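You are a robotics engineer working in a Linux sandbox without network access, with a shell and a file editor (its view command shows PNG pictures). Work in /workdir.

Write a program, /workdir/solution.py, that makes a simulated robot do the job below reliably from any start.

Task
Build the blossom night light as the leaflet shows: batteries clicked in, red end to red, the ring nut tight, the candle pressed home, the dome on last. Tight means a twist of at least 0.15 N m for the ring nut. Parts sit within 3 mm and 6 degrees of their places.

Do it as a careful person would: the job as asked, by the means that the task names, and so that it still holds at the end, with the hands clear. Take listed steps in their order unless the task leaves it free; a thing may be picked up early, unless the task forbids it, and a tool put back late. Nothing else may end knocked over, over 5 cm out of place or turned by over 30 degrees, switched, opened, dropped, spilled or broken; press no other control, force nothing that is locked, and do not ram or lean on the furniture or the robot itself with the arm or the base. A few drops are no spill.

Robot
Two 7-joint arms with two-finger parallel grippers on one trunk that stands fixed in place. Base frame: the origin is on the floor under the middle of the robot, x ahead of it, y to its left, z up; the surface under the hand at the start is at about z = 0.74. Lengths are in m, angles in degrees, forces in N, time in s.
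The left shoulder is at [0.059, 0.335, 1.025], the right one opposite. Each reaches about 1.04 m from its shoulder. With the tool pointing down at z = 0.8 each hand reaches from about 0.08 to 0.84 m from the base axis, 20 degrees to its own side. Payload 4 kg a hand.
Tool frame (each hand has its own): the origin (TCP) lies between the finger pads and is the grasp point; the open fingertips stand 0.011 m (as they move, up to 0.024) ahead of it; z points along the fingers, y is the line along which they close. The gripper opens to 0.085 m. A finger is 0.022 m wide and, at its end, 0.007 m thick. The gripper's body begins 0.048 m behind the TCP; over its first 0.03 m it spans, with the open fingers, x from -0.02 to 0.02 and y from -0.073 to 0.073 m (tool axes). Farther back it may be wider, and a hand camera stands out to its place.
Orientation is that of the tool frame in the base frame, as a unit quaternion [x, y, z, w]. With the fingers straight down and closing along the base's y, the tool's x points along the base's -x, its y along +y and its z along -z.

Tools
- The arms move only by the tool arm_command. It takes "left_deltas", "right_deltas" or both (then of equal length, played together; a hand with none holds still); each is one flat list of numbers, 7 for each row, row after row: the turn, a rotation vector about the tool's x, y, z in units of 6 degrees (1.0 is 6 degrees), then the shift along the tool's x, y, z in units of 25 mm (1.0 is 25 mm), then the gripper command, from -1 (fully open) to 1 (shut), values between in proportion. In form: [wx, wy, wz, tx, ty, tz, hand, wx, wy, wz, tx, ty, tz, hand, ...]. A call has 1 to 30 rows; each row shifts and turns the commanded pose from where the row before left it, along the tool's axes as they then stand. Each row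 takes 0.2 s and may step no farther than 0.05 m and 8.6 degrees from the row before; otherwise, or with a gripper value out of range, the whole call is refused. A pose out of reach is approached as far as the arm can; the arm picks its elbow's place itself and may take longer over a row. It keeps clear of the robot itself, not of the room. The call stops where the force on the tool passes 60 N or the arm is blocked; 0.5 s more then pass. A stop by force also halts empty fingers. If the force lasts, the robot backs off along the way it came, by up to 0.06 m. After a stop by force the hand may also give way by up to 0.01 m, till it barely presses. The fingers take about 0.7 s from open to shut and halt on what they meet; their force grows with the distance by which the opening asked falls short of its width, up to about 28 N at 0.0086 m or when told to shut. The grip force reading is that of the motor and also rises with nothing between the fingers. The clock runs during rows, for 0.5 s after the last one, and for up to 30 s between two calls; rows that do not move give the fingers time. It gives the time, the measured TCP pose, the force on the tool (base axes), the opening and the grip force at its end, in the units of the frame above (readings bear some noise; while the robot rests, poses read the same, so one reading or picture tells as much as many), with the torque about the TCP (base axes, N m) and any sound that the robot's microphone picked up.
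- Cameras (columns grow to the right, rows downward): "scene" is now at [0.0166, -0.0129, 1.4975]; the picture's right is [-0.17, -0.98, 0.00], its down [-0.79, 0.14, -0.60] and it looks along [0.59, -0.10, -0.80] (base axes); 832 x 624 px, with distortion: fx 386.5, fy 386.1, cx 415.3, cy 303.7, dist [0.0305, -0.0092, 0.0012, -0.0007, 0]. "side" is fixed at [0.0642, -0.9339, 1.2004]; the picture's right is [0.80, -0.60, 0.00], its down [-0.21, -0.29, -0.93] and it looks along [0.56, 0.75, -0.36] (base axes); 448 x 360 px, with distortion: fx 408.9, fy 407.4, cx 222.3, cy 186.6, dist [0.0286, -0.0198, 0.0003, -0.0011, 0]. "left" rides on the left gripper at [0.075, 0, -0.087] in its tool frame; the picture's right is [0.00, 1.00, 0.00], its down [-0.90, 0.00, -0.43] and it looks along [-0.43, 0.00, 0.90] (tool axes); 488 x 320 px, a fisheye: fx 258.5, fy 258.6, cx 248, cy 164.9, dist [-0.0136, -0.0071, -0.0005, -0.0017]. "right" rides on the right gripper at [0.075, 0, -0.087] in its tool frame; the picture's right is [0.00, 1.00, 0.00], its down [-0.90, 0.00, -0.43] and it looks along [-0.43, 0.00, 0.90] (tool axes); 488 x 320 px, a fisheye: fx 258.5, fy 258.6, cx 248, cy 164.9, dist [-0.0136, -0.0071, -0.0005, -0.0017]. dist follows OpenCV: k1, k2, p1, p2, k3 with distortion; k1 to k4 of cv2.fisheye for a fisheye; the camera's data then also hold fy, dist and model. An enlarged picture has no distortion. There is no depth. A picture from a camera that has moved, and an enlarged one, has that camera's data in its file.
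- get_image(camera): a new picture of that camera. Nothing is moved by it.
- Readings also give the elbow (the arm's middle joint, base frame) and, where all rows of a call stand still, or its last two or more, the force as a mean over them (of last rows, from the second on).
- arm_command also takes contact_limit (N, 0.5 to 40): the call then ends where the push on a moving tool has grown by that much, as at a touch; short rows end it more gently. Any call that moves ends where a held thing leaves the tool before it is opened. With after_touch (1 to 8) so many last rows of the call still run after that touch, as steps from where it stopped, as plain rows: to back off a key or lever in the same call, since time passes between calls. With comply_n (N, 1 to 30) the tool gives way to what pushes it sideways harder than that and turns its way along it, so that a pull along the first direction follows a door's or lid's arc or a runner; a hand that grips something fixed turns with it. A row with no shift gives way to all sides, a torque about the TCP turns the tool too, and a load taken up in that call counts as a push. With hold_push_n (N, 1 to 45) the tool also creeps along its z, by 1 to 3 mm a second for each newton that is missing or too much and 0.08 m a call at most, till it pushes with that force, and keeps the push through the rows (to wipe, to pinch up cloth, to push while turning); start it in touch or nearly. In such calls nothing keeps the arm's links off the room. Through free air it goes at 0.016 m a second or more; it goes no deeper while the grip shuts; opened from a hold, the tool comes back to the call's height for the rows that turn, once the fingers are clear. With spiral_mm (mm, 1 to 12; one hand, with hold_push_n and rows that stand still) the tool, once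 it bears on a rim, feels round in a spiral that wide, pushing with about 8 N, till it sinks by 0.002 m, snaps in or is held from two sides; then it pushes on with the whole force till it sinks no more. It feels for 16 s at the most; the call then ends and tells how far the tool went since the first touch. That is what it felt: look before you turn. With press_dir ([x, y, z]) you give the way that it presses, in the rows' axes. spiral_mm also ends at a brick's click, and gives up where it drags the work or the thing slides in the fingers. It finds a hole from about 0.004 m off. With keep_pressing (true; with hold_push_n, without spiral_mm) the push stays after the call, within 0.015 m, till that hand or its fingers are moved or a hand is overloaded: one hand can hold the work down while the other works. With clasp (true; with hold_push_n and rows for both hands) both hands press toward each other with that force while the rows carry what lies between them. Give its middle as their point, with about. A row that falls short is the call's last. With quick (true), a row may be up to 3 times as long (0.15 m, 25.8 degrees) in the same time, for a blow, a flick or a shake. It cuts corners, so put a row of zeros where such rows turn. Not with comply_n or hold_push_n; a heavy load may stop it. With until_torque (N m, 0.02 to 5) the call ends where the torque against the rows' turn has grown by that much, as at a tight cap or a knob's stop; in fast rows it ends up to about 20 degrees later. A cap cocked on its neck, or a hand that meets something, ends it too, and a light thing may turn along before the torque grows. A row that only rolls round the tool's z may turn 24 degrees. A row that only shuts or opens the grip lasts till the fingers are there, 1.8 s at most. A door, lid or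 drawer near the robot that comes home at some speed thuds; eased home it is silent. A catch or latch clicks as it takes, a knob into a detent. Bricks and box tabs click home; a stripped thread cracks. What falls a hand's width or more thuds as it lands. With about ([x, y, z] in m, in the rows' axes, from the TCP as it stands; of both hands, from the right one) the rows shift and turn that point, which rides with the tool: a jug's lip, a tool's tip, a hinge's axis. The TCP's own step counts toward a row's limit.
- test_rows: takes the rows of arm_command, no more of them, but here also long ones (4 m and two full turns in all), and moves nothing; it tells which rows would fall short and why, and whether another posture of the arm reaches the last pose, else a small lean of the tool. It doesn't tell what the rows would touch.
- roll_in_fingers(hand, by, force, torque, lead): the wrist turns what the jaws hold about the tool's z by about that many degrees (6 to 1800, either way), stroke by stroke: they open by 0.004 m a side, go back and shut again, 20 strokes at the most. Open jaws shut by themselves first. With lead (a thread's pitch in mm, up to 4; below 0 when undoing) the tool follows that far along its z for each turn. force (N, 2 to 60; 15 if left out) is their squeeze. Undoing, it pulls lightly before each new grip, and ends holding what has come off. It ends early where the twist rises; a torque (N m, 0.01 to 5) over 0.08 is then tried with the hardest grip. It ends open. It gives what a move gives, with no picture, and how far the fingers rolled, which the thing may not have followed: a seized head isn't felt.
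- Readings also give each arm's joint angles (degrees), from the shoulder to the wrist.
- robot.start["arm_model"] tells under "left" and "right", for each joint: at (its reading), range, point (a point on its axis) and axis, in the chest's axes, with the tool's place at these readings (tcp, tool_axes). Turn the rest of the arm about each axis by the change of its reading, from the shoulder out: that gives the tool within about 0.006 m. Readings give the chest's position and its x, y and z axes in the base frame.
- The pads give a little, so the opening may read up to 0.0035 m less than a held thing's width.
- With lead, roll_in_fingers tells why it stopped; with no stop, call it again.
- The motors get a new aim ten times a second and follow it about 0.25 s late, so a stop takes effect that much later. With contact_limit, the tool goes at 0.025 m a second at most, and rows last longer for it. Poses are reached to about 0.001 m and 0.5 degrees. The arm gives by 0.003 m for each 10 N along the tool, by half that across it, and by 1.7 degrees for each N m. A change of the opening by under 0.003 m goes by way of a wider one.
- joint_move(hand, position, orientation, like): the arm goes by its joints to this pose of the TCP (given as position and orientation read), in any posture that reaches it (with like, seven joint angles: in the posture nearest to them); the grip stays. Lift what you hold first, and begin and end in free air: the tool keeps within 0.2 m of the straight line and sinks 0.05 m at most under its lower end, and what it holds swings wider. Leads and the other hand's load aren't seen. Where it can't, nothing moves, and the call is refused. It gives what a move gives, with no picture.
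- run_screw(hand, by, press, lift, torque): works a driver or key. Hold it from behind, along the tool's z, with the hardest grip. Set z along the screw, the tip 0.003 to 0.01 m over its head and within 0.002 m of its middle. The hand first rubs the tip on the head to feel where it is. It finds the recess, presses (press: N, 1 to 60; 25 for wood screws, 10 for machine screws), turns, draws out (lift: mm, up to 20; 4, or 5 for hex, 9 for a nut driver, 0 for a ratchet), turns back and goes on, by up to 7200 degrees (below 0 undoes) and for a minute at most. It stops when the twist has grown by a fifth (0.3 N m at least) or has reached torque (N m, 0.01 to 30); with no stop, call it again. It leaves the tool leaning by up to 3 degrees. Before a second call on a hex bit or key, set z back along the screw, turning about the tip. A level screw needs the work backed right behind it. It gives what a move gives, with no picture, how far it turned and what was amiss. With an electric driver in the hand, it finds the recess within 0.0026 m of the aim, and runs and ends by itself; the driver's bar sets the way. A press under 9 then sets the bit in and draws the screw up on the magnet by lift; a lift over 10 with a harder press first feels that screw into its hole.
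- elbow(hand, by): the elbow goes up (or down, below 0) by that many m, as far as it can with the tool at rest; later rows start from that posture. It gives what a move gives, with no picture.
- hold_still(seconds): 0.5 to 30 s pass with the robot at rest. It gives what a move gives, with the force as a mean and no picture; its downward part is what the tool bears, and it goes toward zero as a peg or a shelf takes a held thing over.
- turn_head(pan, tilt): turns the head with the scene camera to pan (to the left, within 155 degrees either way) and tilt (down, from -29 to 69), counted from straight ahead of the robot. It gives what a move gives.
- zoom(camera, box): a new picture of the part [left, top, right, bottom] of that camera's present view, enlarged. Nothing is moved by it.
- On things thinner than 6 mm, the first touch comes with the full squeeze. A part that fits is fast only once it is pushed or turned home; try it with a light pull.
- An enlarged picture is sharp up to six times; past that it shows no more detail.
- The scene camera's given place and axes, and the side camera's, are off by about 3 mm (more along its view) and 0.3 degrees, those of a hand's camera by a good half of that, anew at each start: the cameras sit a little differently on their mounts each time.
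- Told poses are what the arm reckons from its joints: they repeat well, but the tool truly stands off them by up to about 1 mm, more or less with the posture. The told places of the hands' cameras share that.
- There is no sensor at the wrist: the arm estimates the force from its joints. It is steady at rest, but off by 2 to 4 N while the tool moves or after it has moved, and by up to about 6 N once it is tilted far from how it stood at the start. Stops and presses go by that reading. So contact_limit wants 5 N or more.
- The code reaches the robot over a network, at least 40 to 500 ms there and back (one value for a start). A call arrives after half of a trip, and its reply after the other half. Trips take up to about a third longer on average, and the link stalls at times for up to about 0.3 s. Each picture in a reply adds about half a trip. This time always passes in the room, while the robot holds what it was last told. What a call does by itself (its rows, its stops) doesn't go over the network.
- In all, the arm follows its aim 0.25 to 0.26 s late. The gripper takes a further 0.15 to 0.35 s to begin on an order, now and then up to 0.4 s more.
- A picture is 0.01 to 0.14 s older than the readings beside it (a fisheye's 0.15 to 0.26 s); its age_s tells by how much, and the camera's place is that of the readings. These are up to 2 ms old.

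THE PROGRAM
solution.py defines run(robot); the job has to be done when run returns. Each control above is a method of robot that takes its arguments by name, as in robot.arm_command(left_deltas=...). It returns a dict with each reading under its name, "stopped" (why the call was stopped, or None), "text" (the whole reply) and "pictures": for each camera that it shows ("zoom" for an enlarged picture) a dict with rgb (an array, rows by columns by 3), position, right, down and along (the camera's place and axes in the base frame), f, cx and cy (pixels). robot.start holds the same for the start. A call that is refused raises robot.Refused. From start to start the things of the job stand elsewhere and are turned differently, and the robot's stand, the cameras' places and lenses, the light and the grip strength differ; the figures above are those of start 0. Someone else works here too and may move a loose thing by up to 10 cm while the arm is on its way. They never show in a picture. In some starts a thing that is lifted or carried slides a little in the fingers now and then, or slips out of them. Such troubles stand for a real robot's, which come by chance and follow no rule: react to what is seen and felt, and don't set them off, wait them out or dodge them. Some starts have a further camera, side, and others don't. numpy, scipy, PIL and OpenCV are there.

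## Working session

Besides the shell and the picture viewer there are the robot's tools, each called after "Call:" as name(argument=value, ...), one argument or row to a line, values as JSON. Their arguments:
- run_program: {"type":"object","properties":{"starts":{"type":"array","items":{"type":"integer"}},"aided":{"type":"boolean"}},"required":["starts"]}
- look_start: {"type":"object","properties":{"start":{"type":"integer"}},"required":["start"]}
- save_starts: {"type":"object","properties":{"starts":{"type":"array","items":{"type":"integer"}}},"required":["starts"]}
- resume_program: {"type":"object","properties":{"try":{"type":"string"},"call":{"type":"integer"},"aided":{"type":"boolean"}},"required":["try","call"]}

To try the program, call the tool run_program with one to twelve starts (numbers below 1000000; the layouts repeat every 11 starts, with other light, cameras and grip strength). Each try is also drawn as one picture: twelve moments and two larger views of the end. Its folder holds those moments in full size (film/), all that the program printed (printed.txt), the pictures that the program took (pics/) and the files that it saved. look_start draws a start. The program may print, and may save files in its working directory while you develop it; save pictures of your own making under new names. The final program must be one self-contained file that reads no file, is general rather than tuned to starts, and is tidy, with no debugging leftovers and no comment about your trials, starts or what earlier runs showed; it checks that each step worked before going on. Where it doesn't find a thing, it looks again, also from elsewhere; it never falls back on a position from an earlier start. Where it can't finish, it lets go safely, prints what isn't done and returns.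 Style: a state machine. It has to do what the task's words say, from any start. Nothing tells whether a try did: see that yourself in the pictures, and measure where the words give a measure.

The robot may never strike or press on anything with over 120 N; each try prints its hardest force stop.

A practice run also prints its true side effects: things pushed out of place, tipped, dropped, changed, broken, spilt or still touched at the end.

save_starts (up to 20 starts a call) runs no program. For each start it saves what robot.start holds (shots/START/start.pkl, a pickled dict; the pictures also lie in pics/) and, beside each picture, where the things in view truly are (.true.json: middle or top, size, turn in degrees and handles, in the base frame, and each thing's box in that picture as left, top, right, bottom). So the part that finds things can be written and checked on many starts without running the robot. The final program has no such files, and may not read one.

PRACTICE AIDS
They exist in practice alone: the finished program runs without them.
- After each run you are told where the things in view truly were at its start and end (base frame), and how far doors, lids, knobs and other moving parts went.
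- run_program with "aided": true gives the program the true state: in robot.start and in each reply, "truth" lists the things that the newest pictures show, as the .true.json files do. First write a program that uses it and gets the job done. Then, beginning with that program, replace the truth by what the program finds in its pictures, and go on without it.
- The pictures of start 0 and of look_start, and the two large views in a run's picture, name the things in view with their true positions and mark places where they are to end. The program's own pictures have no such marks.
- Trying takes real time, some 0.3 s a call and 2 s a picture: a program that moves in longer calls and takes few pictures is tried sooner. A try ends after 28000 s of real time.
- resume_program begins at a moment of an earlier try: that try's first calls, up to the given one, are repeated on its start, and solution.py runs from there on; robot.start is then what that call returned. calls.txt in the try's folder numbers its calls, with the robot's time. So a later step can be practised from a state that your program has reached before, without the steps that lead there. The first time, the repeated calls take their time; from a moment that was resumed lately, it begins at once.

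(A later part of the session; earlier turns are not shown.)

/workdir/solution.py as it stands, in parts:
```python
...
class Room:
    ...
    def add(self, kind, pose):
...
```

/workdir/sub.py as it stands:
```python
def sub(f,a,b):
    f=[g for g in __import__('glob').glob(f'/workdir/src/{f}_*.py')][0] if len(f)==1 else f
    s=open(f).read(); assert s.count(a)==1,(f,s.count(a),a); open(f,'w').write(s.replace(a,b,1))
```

```bash
cd /workdir && cat src/i_job.py | tail -n +341; cat build.py; cat ov.py
```

```text
    @staticmethod
    def ease_down(arm, tool, height, spiral):
        """While a part is caught more than a height over its place, presses it straight and then feels round."""
        for width in (0, spiral):
            if arm.pose.p[2] - tool.p[2] > height:
                arm.press(10, width)

    @staticmethod
    def press_home(arm, pushes):
        """Presses harder and harder until the part snaps in. Returns whether it did."""
        for force, spiral in pushes:
            if 'snap' not in arm.sounds:
                arm.press(force, spiral)
        return 'snap' in arm.sounds

    @staticmethod
    def let_go(arm, rise=0.05):
        part = arm.pose @ arm.held.pose
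        arm.release()
        arm.lift(rise)
        return part

    def rest_at_stop(self, plan):
        if plan.place.frame == 'rack':
            part = self.plant(plan)
        else:
            with plan.arm.trying(plan.put):
                if self.lower(plan.arm, self.approach(plan, 0.03), 0.008, past=MM) > 6 * MM:
                    raise Hitch('something is in the way on the table')
            part = self.let_go(plan.arm)
        self.loose.append(settled(Thing(plan.grasp.kind, part)))

    def probe(self, arm, tool, probes=PROBES, within=4 * MM):
        """Lowers a pick into its hole or the dome round the deck, trying round the aim where it meets the surface.
        Returns whether it went down."""
        forward = unit(flat(tool.R[:, 0]))
        for along, beside in probes:
            aim = tool + (forward * along + cross(Z, forward) * beside) * MM
            left = self.lower(arm, aim, PICK_DEPTH + 4 * MM, limit=5, past=2 * MM, step=1.5 * MM)
            if 2 * MM < left < 6.5 * MM:
                arm.move(aim + -Z * 2 * MM, 1.5 * MM, contact_limit=6)
            if arm.pose.p[2] - tool.p[2] < within:
                return True
            arm.shift(Z * max(tool.p[2] + PICK_DEPTH + 4 * MM - arm.pose.p[2], 3 * MM))
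        return False

    def plant(self, plan):
        """Sticks a pick into its hole and lets go. Returns the pick's pose."""
        arm = plan.arm
        for since in ('carried', 'pushed', 'pushed'):
            tool = self.approach(plan, 0.04) if since == 'carried' else None
            if tool is None or (arm.held.blindness and arm.load_has_slid):
                self.sight_axis(arm)
                tool = self.approach(plan, 0.04, 'sighted')
            sank = self.probe(arm, tool or self.approach(plan, 0.04, since))
            if sank and (self.watch_load(arm, 'pushed') or since != 'carried'):
                part, goal = arm.pose @ arm.held.pose, self.frames[plan.place.frame] @ plan.place.pose
                if part.tilt < 12 and norm(part.p - goal.p) < 7 * MM:
                    self.let_go(arm)
                    return goal.turned(turn(Z, part.yaw - goal.yaw))
            arm.lift(0.025)
        raise Hitch(f'the {plan.grasp.kind} pick does not find its hole')

    def sits(self, view, thing, within=4 * MM):
        """Whether a picture shows a fitted part in its place."""
        pose = self.lamp @ thing.pose
        others = [piece for other in self.built if other.kind in PICKS + ('candle',)
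                  and norm(other.pose.p - pose.p) > 5 * MM for piece in hull_of(other.kind, other.pose)]
        seen, score = fit([Match(thing.kind, view, pose, hidden=others)], pose, resting_freedoms(thing.kind, pose))
        return score > 0.35 and norm(seen.p - pose.p) < within

    @contextlib.contextmanager
    def on_trial(self, slot, thing):
        """Counts a part as fitted unless the checks that follow find otherwise."""
        self.fitted[slot] = thing
        try:
            yield
        except Hitch:
            del self.fitted[slot]
            raise

    # ---- the states

    def prepare(self):
        self.calibrate()
        return State.BATTERIES

    def fit_battery(self):
        places = [Place('lamp', Pose(holder, turn(X, -90)), False, 21, slot=('battery', i))
                  for i, holder in enumerate(HOLDERS) if ('battery', i) not in self.fitted]
        if not places:
            return State.DECK
        plan = self.bring({'battery': places})
        arm = plan.arm
        for since, along in (('gripped', 0), ('pushed', -MM), ('pushed', MM)):
            tool = self.approach(plan, 0.06, since) + self.lamp.R @ Y * along
            left = self.lower(arm, tool, 0.016, limit=12, past=8 * MM)
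            if self.press_home(arm, [(20, 0)] if left < 10 * MM else []):
                self.let_go(arm, 0.07)
                self.fitted[plan.place.slot] = Thing('battery', plan.place.pose)
                self.watch_lamp(arm)
                return State.BATTERIES
            arm.lift(0.04)
        raise Hitch('the battery does not click in')

    def fit_deck(self):
        place = Place('lamp', Pose(Z * RIM_TOP), False, 9, drop=0.05)
        plan = self.bring({'deck': [place]})
        arm = plan.arm
        tool = self.approach(plan, 0.05)
        self.lower(arm, tool, 0.04, past=6 * MM)
        self.ease_down(arm, tool, 0.025, spiral=4)
        for angle in (0, 3, -6, 9, -12):
            if 2.5 * MM < arm.pose.p[2] - tool.p[2] < 0.025:
                arm.shift(Z * 5 * MM)
                arm.move(arm.pose.turned(turn(Z, angle), self.lamp.p))
                arm.shift(Z * (tool.p[2] - 6 * MM - arm.pose.p[2]), 0.004, contact_limit=6)
        if not -4 * MM < arm.pose.p[2] - tool.p[2] < 2.5 * MM:
            raise Hitch('the deck does not come to rest on the base')
        self.let_go(arm, 0.08)
        with self.on_trial('deck', Thing('deck', place.pose)):
            self.watch_lamp(arm)
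        return State.NUT

    def fit_nut(self):
        plan = self.bring({'nut': [Place('lamp', Pose(Z * NUT_START), True, 1)]})
        arm = plan.arm
        tool = self.approach(plan, 0.04)
        self.lower(arm, tool, 0.013, past=MM)
        self.ease_down(arm, tool, 4 * MM, spiral=3)
        if arm.pose.p[2] - tool.p[2] > 4 * MM:
            raise Hitch('the ring nut does not go over the post')
        arm.release(14 * MM)
        arm.lift(0.02)
        self.fitted['nut'], self.screwed = Thing('nut', Pose(Z * NUT_SEAT)), 0.0
        return State.TIGHTEN

    def tighten(self):
        if 'nut' not in self.fitted:
            return State.NUT
        arm = self.plan.arm
        if norm(flat(arm.pose.p - self.lamp.p)) > 0.01 or arm.pose.p[2] > TABLE + 0.12:
            self.go(arm, self.viewpoint(arm, self.lamp.p, 0.14))
        self.watch_lamp(arm)
        for stroke in range(max(1, round((MOST_TURN - self.screwed) / STROKE))):
            self.grip_nut(arm, -STROKE / 2)
            tight = self.turn_nut(arm)
            arm.release(14 * MM)
            if (stroke == 0 or tight) and self.nut_stands_proud(arm):
                self.take_nut_off(arm)
                self.lay_down(arm)
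                raise Hitch('the ring nut sat askew on the post')
            if tight:
                arm.lift(0.06)
                return State.CANDLE
        self.take_nut_off(arm)
        self.lay_down(self.hand_over(arm))
        raise Hitch('the ring nut did not catch the thread that way up')

    @property
    def nut_height(self):
        return max(NUT_START - THREAD_PITCH * self.screwed / 360, NUT_SEAT)

    def grip_nut(self, arm, roll):
        """Grips the nut on the post with the wrist wound to a roll."""
        arm.grip(NUT_WIDTH + 14 * MM)
        height = self.nut_height + 3 * MM + tip(NUT_WIDTH)
        over = Pose(self.lamp.p + Z * height, tool_rotation(heading(arm.pose.R[:, 0])))
        if arm.pose.p[2] > over.p[2] + 5 * MM:
            arm.move(Pose(level(over.p, arm.pose.p[2]), over.R))
            arm.move(over, contact_limit=10)
        arm.move(over)
        arm.command(arm.rolling(arm.pose, 30 * round((roll - arm.roll) / 30)) or [arm.pose])
        arm.grip(0)
        if arm.opening < NUT_WIDTH - 8 * MM:
            del self.fitted['nut']
        if abs(arm.opening - NUT_WIDTH) > 4.5 * MM:
            raise Hitch('the fingers did not close on the ring nut')
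        arm.shift(-Z * 1.5 * MM)

    def turn_nut(self, arm):
        """Turns the gripped nut by one stroke. Returns whether it is tight: the whole lamp, pressed to the table,
        turns with it, or its corners keep forcing the jaws apart. Either takes about twice the twist asked for."""
        yaw, end, openings = self.lamp.yaw, self.screwed + STROKE, [arm.opening]
        while self.screwed < end:
            step = min(end - self.screwed, max(15, FREE_TURN - self.screwed))
            arm.command(arm.rolling(arm.pose, step, advance=THREAD_PITCH * step / 360))
            self.screwed += step
            self.watch_lamp(arm, 20)
            openings.append(arm.opening)
            if wrap(yaw - self.lamp.yaw) > 8 or np.sum(openings > np.minimum.accumulate(openings) + MM / 2) > 5:
                return self.screwed > FREE_TURN + 180
        return False

    def nut_stands_proud(self, arm):
        """Feels with shut fingers whether the nut stands higher than it would if it ran level on the thread."""
        arm.lift(0.035)
        arm.grip(0)
        top = max(self.nut_height + NUT_HEIGHT, POST_TOP)
        return arm.shift(Z * (TABLE + top + 2 * MM + tip(0) - arm.pose.p[2]), 0.004, contact_limit=6) is not None

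    def take_nut_off(self, arm):
        """Unscrews the nut as far as it may have gone down the thread and lifts it off the post."""
        self.screwed = min(self.screwed, 4 * STROKE)
        while self.screwed >= 0:
            self.grip_nut(arm, STROKE / 2)
            arm.command(arm.rolling(arm.pose, -STROKE, advance=-THREAD_PITCH * STROKE / 360))
            self.screwed -= STROKE
        del self.fitted['nut']
        held = Pose(Z * (tip(NUT_WIDTH) + 3 * MM), tool_rotation(0))
        arm.held = Grasp('nut', held, held(Z * NUT_HEIGHT / 2), NUT_WIDTH, NUT_WIDTH + 14 * MM, arm.opening)
        arm.lift(0.06)

    def hand_over(self, giver):
        """Turns the held nut over by passing it to the other hand, face to face. Returns the arm that has it then."""
        taker, grasp = self.other(giver), giver.held
        taker.asked = grasp.opening
        self.park(taker)
        self.park(giver)
        try:
            for arm in (giver, taker):
                rotation = tool_rotation(-90 * arm.side, -90) @ turn(Z, 45 - 135 * arm.side)
                meeting = Pose(vec(0.55, 0, 1.1) - rotation @ grasp.point, rotation)
                arm.travel(meeting + meeting.axis * -0.08, self.room())
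                arm.move(meeting)
            taker.grip(0)
            if taker.opening > grasp.width - 5 * MM:
                giver, taker = taker, giver
                giver.held = grasp
            taker.release(14 * MM)
        finally:
            for arm in (taker, giver):
                arm.shift(Y * arm.side * 0.08)
                self.park(arm)
        return giver

    def fit_candle(self):
        place = Place('lamp', Pose(Z * CANDLE_SEAT), True, 48)
        plan = self.bring({'candle': [place]})
        arm = plan.arm
        for since in ('carried', 'sighted', 'pushed'):
            if since == 'sighted':
                self.sight_axis(arm)
            tool = self.approach(plan, 0.04, since)
            self.lower(arm, tool, 0.017, past=3 * MM)
            self.press_home(arm, [(15, 3)])
            if 'snap' in arm.sounds or arm.pose.p[2] - tool.p[2] < 7 * MM:
                break
            arm.lift(0.03)
        else:
            raise Hitch('the candle does not find the hole in the post')
        # Once in the post, the candle is never pulled back: it would take the lamp along.
        snapped = self.press_home(arm, [(20, 0), (26, 0), (35, 0)])
        self.let_go(arm, 0.07)
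        if not snapped:
            raise Impasse('the candle does not snap home')
        self.fitted['candle'] = Thing('candle', place.pose)
        return State.LEAVES

    def fit_pick(self, kinds):
        """Plants one more pick of these kinds. Returns False when their holes are all filled."""
        places = {}
        for i, (hole, kind) in enumerate(zip(DECK_HOLES, DECK_PATTERN)):
            if kind in kinds and ('pick', i) not in self.fitted:
                place = Place('lamp', Pose(hole + Z * (RIM_TOP - PICK_DEPTH)), True, 45, slot=('pick', i))
                places.setdefault(kind, []).append(place)
        if places:
            plan = self.bring(places)
            pose = self.plant(plan)
            thing = Thing(plan.grasp.kind, self.lamp.inverse() @ pose)
            with self.on_trial(plan.place.slot, thing):
                if not self.sits(self.watch_lamp(plan.arm), thing):
                    raise Hitch(f'the {thing.kind} pick does not stand in its hole')
        return bool(places)

    def fit_leaf(self):
        return State.LEAVES if self.fit_pick(('leaf',)) else State.BLOSSOMS

    def fit_blossom(self):
        return State.BLOSSOMS if self.fit_pick(('leaf',)) or self.fit_pick(BLOSSOMS) else State.INSPECT

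    def inspect(self):
        doubtful = [slot for slot, thing in self.fitted.items() if thing.kind in PICKS]
        if len(doubtful) < len(DECK_HOLES):
            return State.LEAVES
        arm = self.plan.arm
        arm.asked = 0.085
        for angle in (0, 100, -100):
            self.go(arm, self.viewpoint(arm, self.lamp.p, 0.2, heading(self.lamp.p - arm.shoulder) + angle))
            view = self.watch_lamp(arm)
            doubtful = [slot for slot in doubtful if not self.sits(view, self.fitted[slot])]
            if not doubtful:
                return State.DOME
        for slot in doubtful:
            del self.fitted[slot]
        raise Hitch('not every pick stands in its hole')

    def fit_dome(self):
        place = Place('lamp', Pose(Z * RIM_TOP), True, 33, drop=0.125)
        plan = self.bring({'dome': [place]})
        arm = plan.arm
        tool = self.approach(plan, 0.125)
        clear = self.lower(arm, tool + Z * 0.02, 0.085, limit=5) < 3 * MM
        if not (clear and self.probe(arm, tool, PROBES[:5], within=6.5 * MM)):
            arm.lift(0.125)
            raise Hitch('the dome does not go down')
        dome = Thing('dome', self.let_go(arm, 0.06))
        self.loose.append(dome)
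        self.measure(arm, dome, arm.pose)
        self.watch_lamp(arm, 0)
        if norm(dome.pose.p - self.lamp(place.pose.p)) > 6 * MM or dome.pose.tilt > 6:
            raise Hitch('the dome does not sit on the base')
        return State.DONE


def run(robot):
    Job(robot).run()
import glob,sys
def source(dev=None):
    s=''.join(open(f).read() for f in sorted(glob.glob('/workdir/src/[a-y]_*.py')))
    return s+(open(dev).read() if dev else '')
if __name__=='__main__':
    open('/workdir/solution.py','w').write(source(sys.argv[1] if len(sys.argv)>1 else None))


# ---- development overlay
import re as _re, pickle as _pk, time as _time, traceback as _tb
HITCHES = 6
SKIP = {}
_LOG = open('log.txt', 'w', buffering=1)
_S = {'truth': [], 'call': 0, 'pic': 0, 't': 0, 'all': {}}
def log(*a): print(*a, file=_LOG)
def fv(v, k=1000, d=1): return '[' + ' '.join(f'{x*k:.{d}f}' for x in v) + ']'
_NAME = {'pink': 'blossom pick', 'yellow': 'blossom pick', 'leaf': 'leaf pick', 'battery': 'battery', 'nut': 'ring nut', 'candle': 'electric candle', 'deck': 'deck', 'dome': 'dome', 'base': 'lamp base'}
_MID = {'pink': 25.5, 'yellow': 25.5, 'leaf': 22, 'battery': 0, 'nut': 5.5, 'candle': 42.5, 'deck': 11, 'dome': 77.5, 'base': 32}
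def versus(kind, pose, truth=None):
    c = pose(Z * _MID[kind] * MM)
    s = f'{kind} {fv(c)} y{pose.yaw:.1f} t{pose.tilt:.1f} h{heading(pose.axis):.0f}'
    ts = [t for t in (truth or _S['truth']) if t['name'] == _NAME[kind]]
    if ts:
        t = min(ts, key=lambda t: norm(np.array(t['centre']) - c))
        s += f" ERR {fv(c - t['centre'])} true y{t['yaw']:.0f} t{t['tilt']}"
    return s
class Spy:
    def __init__(s, robot): s._r = robot; s.start = robot.start; s.Refused = robot.Refused
    def __getattr__(s, name):
        f = getattr(s._r, name)
        def call(**k):
            r = f(**k); _S['call'] += 1
            if 'truth' in r and r.get('pictures'): _S['truth'] = r['truth']
            if r.get('pictures'):
                _S['pic'] += 1; log(f"  #{_S['call']} pic {k.get('camera')}")
            elif 'time' in r:
                _S['t'] = r['time']
                h = k.get('hand') or ('left' if 'left_deltas' in k else 'right')
                p = Pose(np.array(r[h + '_position']), Rotation.from_quat(r[h + '_orientation']).as_matrix())
                o = {a: b for a, b in k.items() if 'deltas' not in a and a != 'press_dir'}
                n = len(k.get(h + '_deltas', [])) // 7
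                extra = ' '.join(l for l in r['text'].split('\n') if (l.split(':')[0].strip() not in r or 'heard' in l or 'out of reach' in l) and l.strip())
                extra = _re.sub(r'stopped in row (\d+) \(\w+ hand\): ', r'STOP\1 ', extra); extra = _re.sub(r'; the commanded pose (is now the measured one|now lies on[^.]*\.?)', '', extra).replace('the force on the tool changed by as much as was asked', 'touch')[:200]
                o = ' '.join(f'{a[:4]}{b}' for a, b in o.items())
                arm = _S['job'].arms[h == 'right'] if 'job' in _S else None
                log(f"  #{_S['call']} {r['time']:.0f}s {h[0]}{n} {fv(p.p)} f{heading(p.R[:,0]):.0f} l{between(p.axis,-Z):.0f} op{r[h+'_opening']*1000:.1f} F{fv(r[h+'_ft_force'],1,0)} j7 {r[h+'_joint angles'][0]:.0f},{r[h+'_joint angles'][1]:.0f},{r[h+'_joint angles'][6]:.0f}/{arm.side*arm.roll_at(p) if arm else 0:.0f} {o} {extra or r['stopped'] or ''}")
            return r
        return call
def _after(cls, name, report):
    f = getattr(cls, name)
    def g(self, *a, **k):
        t0 = _time.process_time(); r = f(self, *a, **k)
        try: report(self, r, _time.process_time() - t0, *a)
        except Exception: log(_tb.format_exc())
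        return r
    setattr(cls, name, g)
def _show(j, p, thing):
    if p is None: return f'NO PLAN {thing.kind} {fv(thing.pose.p)}'
    put = j.frames[p.place.frame] @ p.put
    return f'plan {thing.kind} {fv(thing.pose.p, d=0)} t{thing.pose.tilt:.0f} {p.arm.name} c{p.cost:.1f} w{p.grasp.width*1000:.0f} take f{heading(p.take.R[:,0]):.0f} l{between(p.take.axis,-Z):.0f} -> {p.place.frame} {p.place.slot or ""} f{heading(put.R[:,0]):.0f} l{between(put.axis,-Z):.0f}'
_DUMP = open('cases.pkl', 'wb')
def _dump(what, **k): _pk.dump(dict(what=what, **k), _DUMP); _DUMP.flush()
def inhand(arm):
    ts = [t for t in _S['truth'] if t['name'] == _NAME[arm.held.kind]]
    if not ts: return ''
    t = min(ts, key=lambda t: norm(np.array(t['centre']) - arm.pose.p))
    return 'TRUEin ' + fv(arm.pose.inverse()(t['centre']))
_look = Camera.look
def _lk(self, *a):
    v = _look(self, *a)
    j = _S['job']; P = lambda p: p and (p.p, p.R); arm = {a.name: a for a in j.arms}.get(self.name)
    v.call = _S['call']
    _dump('view', call=v.call, cam=self.name, pose=P(v.pose), f=v.focal, c=v.centre, balance=self.balance, hidden=v.hidden, truth=_S['truth'], tool=P(v.mount), opening=arm and arm.opening,
          held=arm and arm.held and (arm.held.kind, P(arm.held.pose), arm.held.point, arm.held.width), lamp=P(j.lamp), boards={k: P(p) for k, p in j.boards.items()},
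          fitted={k: (t.kind, P(t.pose)) for k, t in j.fitted.items()}, loose=[(t.kind, P(t.pose)) for t in j.loose], why=[f.name for f in _tb.extract_stack()][-6:-1],
          arms={k: x for k, x in j.readings.items() if k.startswith(('left_', 'right_'))}, point=a[0])
    if self.name == 'scene':
        for t in _S['truth']: _S['all'][(t['name'], *np.round(t['centre'], 2))] = t
    return v
Camera.look = _lk
_ov = Bench.overview
def _ovw(self): _S['all'] = {}; return _ov(self)
Bench.overview = _ovw
_after(Bench, 'survey', lambda j, r, dt, *a: log(f'survey {dt:.0f}s boards', {k: (fv(p.p), round(p.yaw, 1)) for k, p in j.boards.items()}, *['\n   ' + versus(t.kind, t.pose, list(_S['all'].values())) + f' s{t.score:.2f}' for t in j.loose + [Thing('base', j.lamp)]]))
_after(Camera, 'calibrate', lambda c, r, dt, s, *a: log('calib', c.name, fv(c.error.p), fv(np.degrees(cv2.Rodrigues(c.error.R)[0].ravel()), 1, 2), [len(x[1]) for x in s], 'place', fv(r.p), round(r.yaw, 1), 'balance', c.balance))
_after(Bench, 'measure', lambda j, r, dt, arm, t, h: log(f'measure {dt:.0f}s', versus(t.kind, t.pose)))
_after(Bench, 'watch_lamp', lambda j, r, dt, *a: log(f'lamp {dt:.0f}s', versus('base', j.lamp), '|', versus('deck', j.lamp + Z * RIM_TOP) if 'deck' in j.fitted else ''))
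_after(Bench, 'glance_at_lamp', lambda j, r, dt, *a: log(f'glance {dt:.0f}s', versus('base', j.lamp)))
_after(Bench, 'watch_rack', lambda j, r, dt, *a: log('rack', fv(j.boards['rack'].p), round(j.boards['rack'].yaw, 1)))
_after(Bench, 'watch_load', lambda j, r, dt, arm, *a: log(f'load {r is not None}', versus(arm.held.kind, arm.pose @ arm.held.pose), 'in', fv(arm.held.pose(Z * _MID[arm.held.kind] * MM)), fv(arm.held.pose.axis[:2], 57.3), inhand(arm)))
_after(Bench, 'sight_axis', lambda j, r, dt, arm: log('sight', versus(arm.held.kind, arm.pose @ arm.held.pose), fv(arm.held.pose.axis[:2], 57.3), inhand(arm)))
_after(Job, 'plan_for', lambda j, r, dt, t, *a: log(_show(j, r, t), f'{dt:.0f}s'))
_after(Job, 'sits', lambda j, r, dt, v, t, *a: log('sits', r, versus(t.kind, j.lamp @ t.pose)))
_fit = fit
def fit(matches, *a, **k):
    r = _fit(matches, *a, **k)
    if matches[0].pixels >= 96 and _S.get('job') and _S['job'].head and matches[0].view.pose.p[2] < 1.4: log(f'    fit {matches[0].kind} {r[1]:.2f}')
    return r
for _n in ('prepare', 'fit_battery', 'fit_deck', 'fit_nut', 'tighten', 'fit_candle', 'fit_leaf', 'fit_blossom', 'inspect', 'fit_dome', 'recover', 'finish'):
    def _mk(n, f):
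        def g(self):
            log(f"=== {n} at {_S['t']:.0f}s call {_S['call']}")
            try: return f(self)
            except Exception as e:
                log('!!!', repr(e)); 
                if not isinstance(e, Hitch): log(_tb.format_exc())
                raise
        return g
    setattr(Job, _n, _mk(_n, getattr(Job, _n)))
def run(robot):
    j = _S['job'] = Job(Spy(robot))
    j.MAX_HITCHES = HITCHES
    for name, state in SKIP.items(): setattr(j, name, lambda state=state: getattr(State, state))
    j.run()
    print('robot time', round(_S['t']), 'calls', _S['call'], 'pics', _S['pic'])
```

```bash
cd /workdir && python3 - <<'E'
from sub import sub
sub('f', """        whole, arm, wrist = np.ones(7), np.arange(7) < 4, np.arange(7) >= 4
        for _ in range(8):
""", """        parts = [np.ones(7), np.arange(7) < 4, np.arange(7) >= 4, *np.eye(7)[[5, 4, 6]]]
        for _ in range(10):
""")
sub('f', """for part in (whole, arm, wrist) for share in (1, 0.5, 0.25)]""", """for part in parts for share in (1, 0.7, 0.5, 0.25)]""")
E
cat src/h_bench.py; cat src/g_plan.py | head -5
```

```text
# ------------------------------------------------------------------------------- knowing what is on the table

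class Bench:
    """The robot and what it knows of the table: fixtures, loose parts, the lamp and what has been fitted to it."""

    def __init__(self, robot):
        self.robot = robot
        self.readings = dict(robot.start)
        self.arms = [Arm(robot, name, self.readings) for name in ('left', 'right')]
        self.head = None
        self.boards = {}
        self.lamp = None
        self.fitted = {}
        self.loose = []
        self.bare = None
        self.dome_taken = False

    @property
    def frames(self):
        return {'lamp': self.lamp, 'rack': self.boards.get('rack'), 'room': Pose(np.zeros(3))}

    @property
    def built(self):
        return [Thing(thing.kind, self.lamp @ thing.pose) for thing in self.fitted.values()]

    @property
    def missing(self):
        kinds = [thing.kind for thing in self.loose + self.built]
        return [kind for kind, count in WANTED.items() if kinds.count(kind) < count]

    @property
    def fixtures(self):
        decks = {'deck': thing.pose for thing in self.loose + self.built if thing.kind == 'deck'}
        return {**self.boards, **decks, 'base': self.lamp}

    def board_pieces(self, kind):
        return pieces_of(kind, self.boards[kind]) if kind in self.boards else []

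    def room(self, without=None):
        things = [Thing(kind, pose) for kind, pose in self.boards.items()] + [t for t in self.loose if t is not without]
        if self.lamp:
            things += [Thing('base', self.lamp)] + [thing for thing in self.built if thing.kind != 'battery']
        return Room(things)

    def other(self, arm):
        return self.arms[arm is self.arms[0]]

    def park(self, arm):
        spot = Pose(vec(0.43, 0.67 * arm.side, 1.03 if arm.held else 0.95), tool_rotation(40 * arm.side))
        if norm(arm.pose.p - spot.p) > 0.01 and not arm.tangled:
            arm.travel(spot, self.room())
        if arm.tangled:
            arm.untangle()

    def go(self, arm, pose, without=None):
        """Moves one arm to a pose once the other is out of its way."""
        self.park(self.other(arm))
        if arm.tangled:
            self.park(arm)
        arm.travel(arm.pulled_in(pose), self.room(without))

    def free_pose(self, arm, pose):
        """The lowest pose over a given one that the open hand reaches with room round it."""
        room = self.room()
        for rise in np.arange(0, 0.3, 0.01):
            raised = arm.pulled_in(pose + Z * rise)
            if room.hand_clearance(raised, 0.085) > 12 * MM:
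                return raised
        raise Hitch('no room for the hand')

    def viewpoint(self, arm, point, height, facing=None):
        """A pose from which a hand's camera has a point in the middle of its picture."""
        if facing is None:
            facing = heading(point - arm.shoulder) if abs(arm.roll) > 120 else heading(arm.pose.R[:, 0])
        pose = arm.pulled_in(Pose(point + Z * height, tool_rotation(facing)))
        if arm.comfort(pose) is None:
            pose = Pose(pose.p, tool_rotation(heading(point - arm.shoulder)))
        return self.free_pose(arm, pose)

    def nearest_arm(self, point):
        return min(self.arms, key=lambda arm: norm(flat(point - arm.shoulder)))

    # ---- the head camera

    def overview(self):
        """Enlarged pictures of the whole table, with the arms out of the way."""
        for arm in self.arms:
            self.park(arm)
        return [self.head.look(vec(x, y, TABLE), 0.21) for x in (0.76, 0.4) for y in (0.38, -0.42, -0.02)]

    def survey(self, views=None):
        """Finds everything afresh."""
        overhead = stitched(views or self.overview())
        table = area = table_area(overhead)
        self.boards = find_boards(overhead, table)
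        leaflet = find_leaflet(overhead, table)
        if leaflet:
            self.boards['leaflet'] = leaflet
            area = table & ~overhead.outline(pieces_of('leaflet', leaflet))
        deck = None if 'deck' in self.fitted else find_deck(overhead, area)
        self.lamp = self.spot_lamp(overhead, area, hull_of('deck', deck) if deck else ()) or self.lamp
        if self.lamp is None:
            raise Hitch('the base is not to be seen')
        deck = deck and propped_on(self.lamp, deck, overhead.pose.p)
        dome = find_dome(overhead, table, self.lamp if self.dome_taken else None)
        self.loose = [Thing(kind, pose) for kind, pose in (('deck', deck), ('dome', dome)) if pose]
        self.adopt(overhead, table)
        bare = (overhead.mask('grey') * area > 0.5).astype(np.uint8)
        self.bare = overhead, cv2.distanceTransform(bare, cv2.DIST_L2, 3) * MM

    def adopt(self, overhead, table):
        """Adds the parts that an overhead map shows and that are still missing to the loose ones."""
        known = [thing for thing in self.loose + self.built if thing.kind != 'deck']
        if 'deck' not in self.fitted:
            known += [Thing('base marks', self.lamp), Thing('post', self.lamp)]
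        for thing in find_loose(overhead, self.fixtures, table, known, self.missing):
            parts = [other for other in self.loose + self.built if other.kind in MARKS]
            if thing.kind in self.missing and all(norm(thing.middle - other.middle) > 15 * MM for other in parts):
                self.loose.append(thing)

    def bare_spots(self, radius, step):
        """Points on the table round which the head camera saw nothing within a radius."""
        overhead, distance = self.bare
        spots = table_grid(step)
        columns, rows = overhead.project(spots).astype(int).T
        return spots[distance[rows, columns] > radius]

    def spot_lamp(self, overhead, area, hidden):
        """The lamp's pose anywhere in an overhead map, or None."""
        middle = level(find_ring(overhead, 'walnut', area, 76 * MM, 90 * MM, TABLE + RIM_TOP), TABLE)
        if any(thing.kind in PICKS for thing in self.built):
            return self.read_lamp(overhead, upright(middle, self.lamp.yaw), 30, hidden)
        return self.read_lamp(overhead, upright(middle), 180, hidden)

    def read_lamp(self, view, pose, spread, hidden=()):
        """The lamp's pose near a given one, or None. With no spread, or with picks over its marks, it keeps its yaw."""
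        parts = [thing for thing in self.fitted.values() if thing.kind != 'deck']
        for _ in range(2):
            if 'deck' in self.fitted:
                covers = [piece for t in parts if t.kind != 'battery' for piece in hull_of(t.kind, pose @ t.pose)]
            else:
                covers = [piece for t in parts if spread < 90 for piece in pieces_of(t.kind, pose @ t.pose)]
                covers.append(pieces_of('post', pose)[0])
            seen, marked = locate('lamp' if 'deck' in self.fitted else 'base', [view], pose, spread, [*hidden, *covers])
            if seen and spread == 0:
                return upright(seen.p, pose.yaw)
            if seen and any(thing.kind in BLOSSOMS for thing in parts):
                rough = self.turned_to_blossoms(view, upright(seen.p, pose.yaw), spread, hidden)
                return seen if marked > 0.35 and abs(wrap(seen.yaw - rough.yaw)) < 4 else rough
            if seen and marked < 0.35 and any(thing.kind in PICKS for thing in parts):
                return upright(seen.p, pose.yaw)
            if marked < 0.3:
                return None
            if not parts or (norm(seen.p - pose.p) < 3 * MM and abs(wrap(seen.yaw - pose.yaw)) < 4):
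                break
            pose, spread = seen, 5
        return seen

    def turned_to_blossoms(self, view, pose, spread, hidden):
        """A pose of the lamp, turned within a spread if the planted blossoms then fit a picture clearly better."""
        heads = [(colour, thing.pose(points)) for thing in self.fitted.values() if thing.kind in BLOSSOMS
                 for colour, points in SHAPES[thing.kind] if colour != 'green']
        match = Match(heads, view, pose, 40 * MM, 128, hidden)
        best = max((pose.turned(turn(Z, angle)) for angle in range(-spread, spread + 1)), key=match.score)
        return best if match.score(best) > match.score(pose) + 0.15 else pose

    def glance_at_lamp(self, arm):
        """Checks with the head camera that the lamp still stands where it did. Returns whether it is to be seen."""
        overhead = self.head.look(self.lamp.p + Z * RIM_TOP, 0.2).overhead(self.lamp.p, (0.25, 0.25), MM)
        seen = self.spot_lamp(overhead, ~overhead.outline(self.board_pieces('leaflet')), arm.load)
        if seen and (norm(seen.p - self.lamp.p) > 5 * MM or abs(wrap(seen.yaw - self.lamp.yaw)) > 5):
            self.lamp = seen
        return seen is not None

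    # ---- the hand cameras

    def calibrate(self):
        """Finds how each camera sits on its mount, from the holes of the deck and of the rack."""
        self.readings.update(self.robot.turn_head(pan=-3, tilt=53))
        self.head = Camera(self.robot, 'scene', self.robot.get_image(camera='scene')['pictures']['scene'])
        views = self.overview()
        self.head.balance_on(views, table_grid(0.015))
        self.survey(views)
        targets = {kind: pose for kind, pose in self.fixtures.items() if kind in HOLES}
        if not targets:
            raise Hitch('neither the deck nor the rack is to be seen')
        measured = {}
        for arm in self.arms:
            kind = min(targets, key=lambda k: norm(targets[k].p - arm.shoulder))
            measured[kind] = self.calibrate_hand(arm, kind, targets[kind])
        views, sightings = self.overview(), []
        for (kind, pose), view in itertools.product(measured.items(), views):
            seen = view.shows(pose.p) and locate(kind, [view], targets[kind], 0, self.board_pieces('rest'))[0]
            if seen and norm(seen.p - targets[kind].p) < 4 * MM:
                shown, pixels = hole_pixels(view, seen(HOLES[kind]))
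                sightings += [(view, pose(HOLES[kind][shown]), pixels)] if shown else []
        self.head.calibrate(sightings)
        for view in views:
            view.pose = self.head.corrected(view, self.head.error)
        self.survey(views)

    def calibrate_hand(self, arm, kind, pose):
        """Calibrates a hand's camera on three views of the deck or the rack, whose pose it returns."""
        views, sightings = [], []
        for angle in (-110, 0, 110):
            self.go(arm, self.viewpoint(arm, pose.p, 0.15, heading(pose.p - arm.shoulder) + angle))
            views.append(arm.camera.look(pose.p, 0.13))
        arm.camera.balance_on(views, self.bare_spots(0.02, 0.008))
        for view in views:
            seen, _ = locate(kind, [view], pose, 5, self.board_pieces('rest'))
            shown, pixels = hole_pixels(view, seen(HOLES[kind])) if seen else ([], None)
            if not shown:
                raise Hitch(f'the holes of the {kind} are not to be seen')
            sightings.append((view, HOLES[kind][shown], pixels))
        return arm.camera.calibrate(sightings, seen)

    def two_views(self, arm, hover, point, radius):
        """Pictures of a point from a pose and, before that, with the camera rolled round to one side."""
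        views = []
        for pose in (hover.turned(turn(hover.axis, -70 if arm.roll_at(hover) > 0 else 70)), hover):
            self.go(arm, self.free_pose(arm, pose))
            views.append(arm.camera.look(point, radius))
        return views

    def measure(self, arm, thing, hover):
        """Updates a loose thing's pose from close by."""
        size, higher = {'deck': (0.13, 0.04), 'dome': (0.13, 0.04)}.get(thing.kind, (0.06, 0))
        arm.asked = 0.085
        views = self.two_views(arm, hover + Z * higher, thing.pose(Z * GRIPS[thing.kind][0] * MM * 0.8), size)
        if thing.kind == 'deck':
            pose, score = measure_deck(views, thing.pose, pieces_of('post', self.lamp))
        elif thing.kind == 'dome':
            pose, score = measure_dome(views, thing.pose)
        else:
            built = [other for other in self.built if other.kind in MARKS]
            for chosen in (views, views[1:], views[:1]):
                pose, score = measure_loose(thing, chosen, self.fixtures, built)
                if score > 0.6:
                    break
        if score < 0.4:
            raise Hitch(f'the {thing.kind} is not where it was')
        thing.pose, thing.measured = pose, True

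    def measure_from_above(self, thing):
        arm, grip = self.nearest_arm(thing.middle), thing.pose(Z * GRIPS[thing.kind][0] * MM)
        self.measure(arm, thing, self.viewpoint(arm, grip, 0.08, heading(grip - arm.shoulder)))

    def watch_lamp(self, arm, spread=10):
        """Updates the lamp's pose with a hand's camera from where the hand is. Returns the picture."""
        view = arm.camera.look(self.lamp.p + Z * 0.04, 0.11)
        seen = self.read_lamp(view, self.lamp, spread, arm.load)
        if seen is None:
            raise Hitch('the lamp is not where it was')
        self.lamp = seen
        return view

    def watch_rack(self, arm, hole):
        """Updates the rack's pose with a hand's camera, if that sees enough of it."""
        view = arm.camera.look(hole, 0.09)
        hidden = [piece for thing in self.loose if thing.kind in MARKS for piece in hull_of(thing.kind, thing.pose)]
        pose, marked = locate('rack', [view], self.boards['rack'], 0, hidden + arm.load + self.board_pieces('rest'))
        if marked > 0.3:
            self.boards['rack'] = pose

    def watch_load(self, arm, since):
        """Updates the pose of the part in a hand's fingers, which it may have changed since it was 'gripped',
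        'carried', 'pushed' against something or 'sighted'. Returns the picture if that shows the part."""
        grasp, tool = arm.held, arm.pose
        pose, pivot = tool @ grasp.pose, tool(grasp.point)
        large = grasp.kind in ('deck', 'dome')
        corners = np.vstack(arm.load)
        view = arm.camera.look((corners.min(0) + corners.max(0)) / 2 - Z * 0.01, 0.12 if large else 0.05)
        if grasp.kind == 'dome':
            expected = pose(Z * 2 * MM)
            rim, share = find_dome_rim(view, expected)
            if share > 0.4:
                pose = pose.turned(swing(expected - pivot, rim - pivot), expected) + (rim - expected)
                grasp.pose = tool.inverse() @ pose
            return view
        across, closing, _ = tool.R.T
        if since != 'gripped':
            pitch, roll = {'carried': (3, 5 if arm.load_has_slid else 0.7), 'pushed': (6, 4)}.get(since, (0.3, 0.3))
            sinking = Z * (2 - 1.7 * grasp.blindness) * MM
            freedoms = shifts(across * MM, closing * 0.4 * MM, sinking) + turns(closing * pitch, across * roll)
        elif grasp.kind in PICKS and pose.tilt < 30:
            freedoms, pivot = sliding(0.4 * MM) + turns(X * 2, Y * 2), pose.p
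        else:
            freedoms = shifts(cross(closing, Z) * 2 * MM, closing * 0.4 * MM) + turns(closing / 2, across / 2, Z)
        if grasp.kind in ('leaf', 'deck'):
            freedoms += turns(pose.axis * 20)
        behind = [thing for thing in self.loose + self.built if thing.kind in MARKS] + [Thing('post', self.lamp)]
        matches = [Match(kind, view, pose, pixels=200 if large else 128, behind=behind)
                   for kind in [grasp.kind] + ['deck marks'] * (grasp.kind == 'deck')]
        before = np.mean([match.score(pose) for match in matches])
        pose, score = fit(matches, pose, freedoms, pivot)
        if score > max(before + 0.08, 0.4) or (score > 0.75 and (grasp.kind != 'candle' or since == 'sighted')):
            grasp.pose = tool.inverse() @ pose
        return view if score > 0.4 else None

    def sight_axis(self, arm):
        """Finds which way a held pick or candle points by showing it to the head camera from two sides, as the hand's
        own camera looks nearly along it."""
        grasp, eye = arm.held, self.head.nominal.pose.p
        behind = min(self.bare_spots(0.03, 0.02), key=lambda spot: norm(spot - vec(0.7, 0, TABLE)))
        spot, planes = behind + 0.27 * (eye - behind), []
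        for side in sorted((-60, 60), key=lambda side: abs(wrap(side - heading(arm.pose.R[:, 0])))):
            rotation = tool_rotation(heading(spot - eye) + side)
            if grasp.pose.axis[0] < 0:
                rotation = swing(rotation @ grasp.pose.axis, Z) @ rotation
            self.go(arm, self.free_pose(arm, Pose(spot - rotation @ grasp.pose.p, rotation)))
            arm.clear_sight(eye, spot)
            part = arm.pose @ grasp.pose
            sight = unit(part(Z * 0.025) - eye)
            match = Match(grasp.kind, self.head.look(part(Z * 0.025), 0.08), part, pixels=128, hidden=arm.fingers,
                          behind=[thing for thing in self.loose + self.built if thing.kind in MARKS])
            freedoms = shifts(*match.view.pose.R.T[:2] * 4 * MM) + turns(sight * 10, unit(cross(sight, part.axis)) * 3)
            seen, score = fit([match], part, freedoms, arm.pose(grasp.point), (8, 6, 4, 2, 2, 1, 1))
            planes += [cross(sight, seen.axis) @ arm.pose.R] * (score > 0.4)
        if len(planes) == 2:
            axis = cross(*planes)
            grasp.pose = grasp.pose.turned(swing(grasp.pose.axis, axis * (axis @ grasp.pose.axis)), grasp.point)

    def search(self, kinds):
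        """Looks for a part from above with the hand cameras, where the head camera cannot see it."""
        table = [(vec(x, y, TABLE), 0) for x in (0.7, 0.4) for y in (-0.35, -0.1, 0.15, 0.35)]
        for spot, angle in [(self.lamp.p, 0), *table, (self.lamp.p, 100), (self.lamp.p, -100)]:
            arm = self.nearest_arm(spot)
            self.go(arm, self.viewpoint(arm, spot, 0.27, heading(spot - arm.shoulder) + angle))
            overhead = arm.camera.look(spot, 0.25).overhead(spot, (0.25, 0.25), 0.8 * MM)
            self.adopt(overhead, table_area(overhead))
            if any(thing.kind in kinds for thing in self.loose):
                return
        raise Hitch(f'no {" or ".join(kinds)} is to be seen')


# ---------------------------------------------------------------------------------------------------- planning

# Where along its axis a part is gripped, its width there, and how far the fingertips may reach past that point (mm).
GRIPS = {
    'leaf': (42, 29, (12,)), 'pink': (49, 40, (12, 6)), 'yellow': (49, 40, (12, 6)), 'candle': (52, 21, (10,)),
```

```bash
cd /workdir && python3 build.py && awk 'length>120{print FILENAME": "FNR}' solution.py | head; python3 - <<'E'
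import ast,re,collections
src=open('/workdir/solution.py').read()
t=ast.parse(src)
names=collections.Counter(re.findall(r'[A-Za-z_][A-Za-z_0-9]*',src))
defs=set()
for n in ast.walk(t):
    if isinstance(n,(ast.FunctionDef,ast.ClassDef)): defs.add(n.name)
    elif isinstance(n,ast.Name) and isinstance(n.ctx,ast.Store): defs.add(n.id)
    elif isinstance(n,ast.Attribute) and isinstance(n.ctx,ast.Store): defs.add(n.attr)
    elif isinstance(n,ast.arg): defs.add(n.arg)
    elif isinstance(n,(ast.Import,ast.ImportFrom)):
        for a in n.names: defs.add(a.asname or a.name)
print([d for d in defs if names[d]<2])
# per-function unused locals/args
for n in ast.walk(t):
    if isinstance(n,ast.FunctionDef):
        st={x.id for x in ast.walk(n) if isinstance(x,ast.Name) and isinstance(x.ctx,ast.Store)}|{a.arg for a in n.args.args}
        ld={x.id for x in ast.walk(n) if isinstance(x,ast.Name) and isinstance(x.ctx,ast.Load)}
        u=st-ld-{'_','self'}
        if u: print(n.name,u)
E
head -30 solution.py; grep -n '^# ---' solution.py
```

```text
['__add__', '__call__', '__matmul__']
"""Builds the blossom night light with a two-armed robot.

The head camera finds the parts, the hand cameras measure each one before it is gripped, while it is held and after
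it is let go, and a small planner picks the hand, the grip and, where needed, a stop on the way. Lengths are in
metres and angles in degrees, in the robot's base frame, unless a name says otherwise.
"""
import contextlib
import enum
import functools
import itertools
from dataclasses import dataclass, field

import cv2
import numpy as np
from scipy import ndimage, optimize
from scipy.spatial.transform import Rotation

# ---------------------------------------------------------------------------------------------------- geometry

MM = 0.001
TABLE = 0.74
X, Y, Z = np.eye(3)


def vec(*values):
    return np.array(values, float)


def norm(v):
    return float(np.dot(v, v)) ** 0.5
18:# ---------------------------------------------------------------------------------------------------- geometry
116:# ------------------------------------------------------------------------------------------------------ shapes
206:# ------------------------------------------------------------------------------------------------------ vision
449:# ---------------------------------------------------------------------------------------------- finding things
775:# --------------------------------------------------------------------------------------------------- clearance
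899:# -------------------------------------------------------------------------------------------- arms and cameras
1229:# ---------------------------------------------------------------------------------------------------- planning
1444:# ------------------------------------------------------------------------------- knowing what is on the table
1779:# ----------------------------------------------------------------------------------------------------- the job
```

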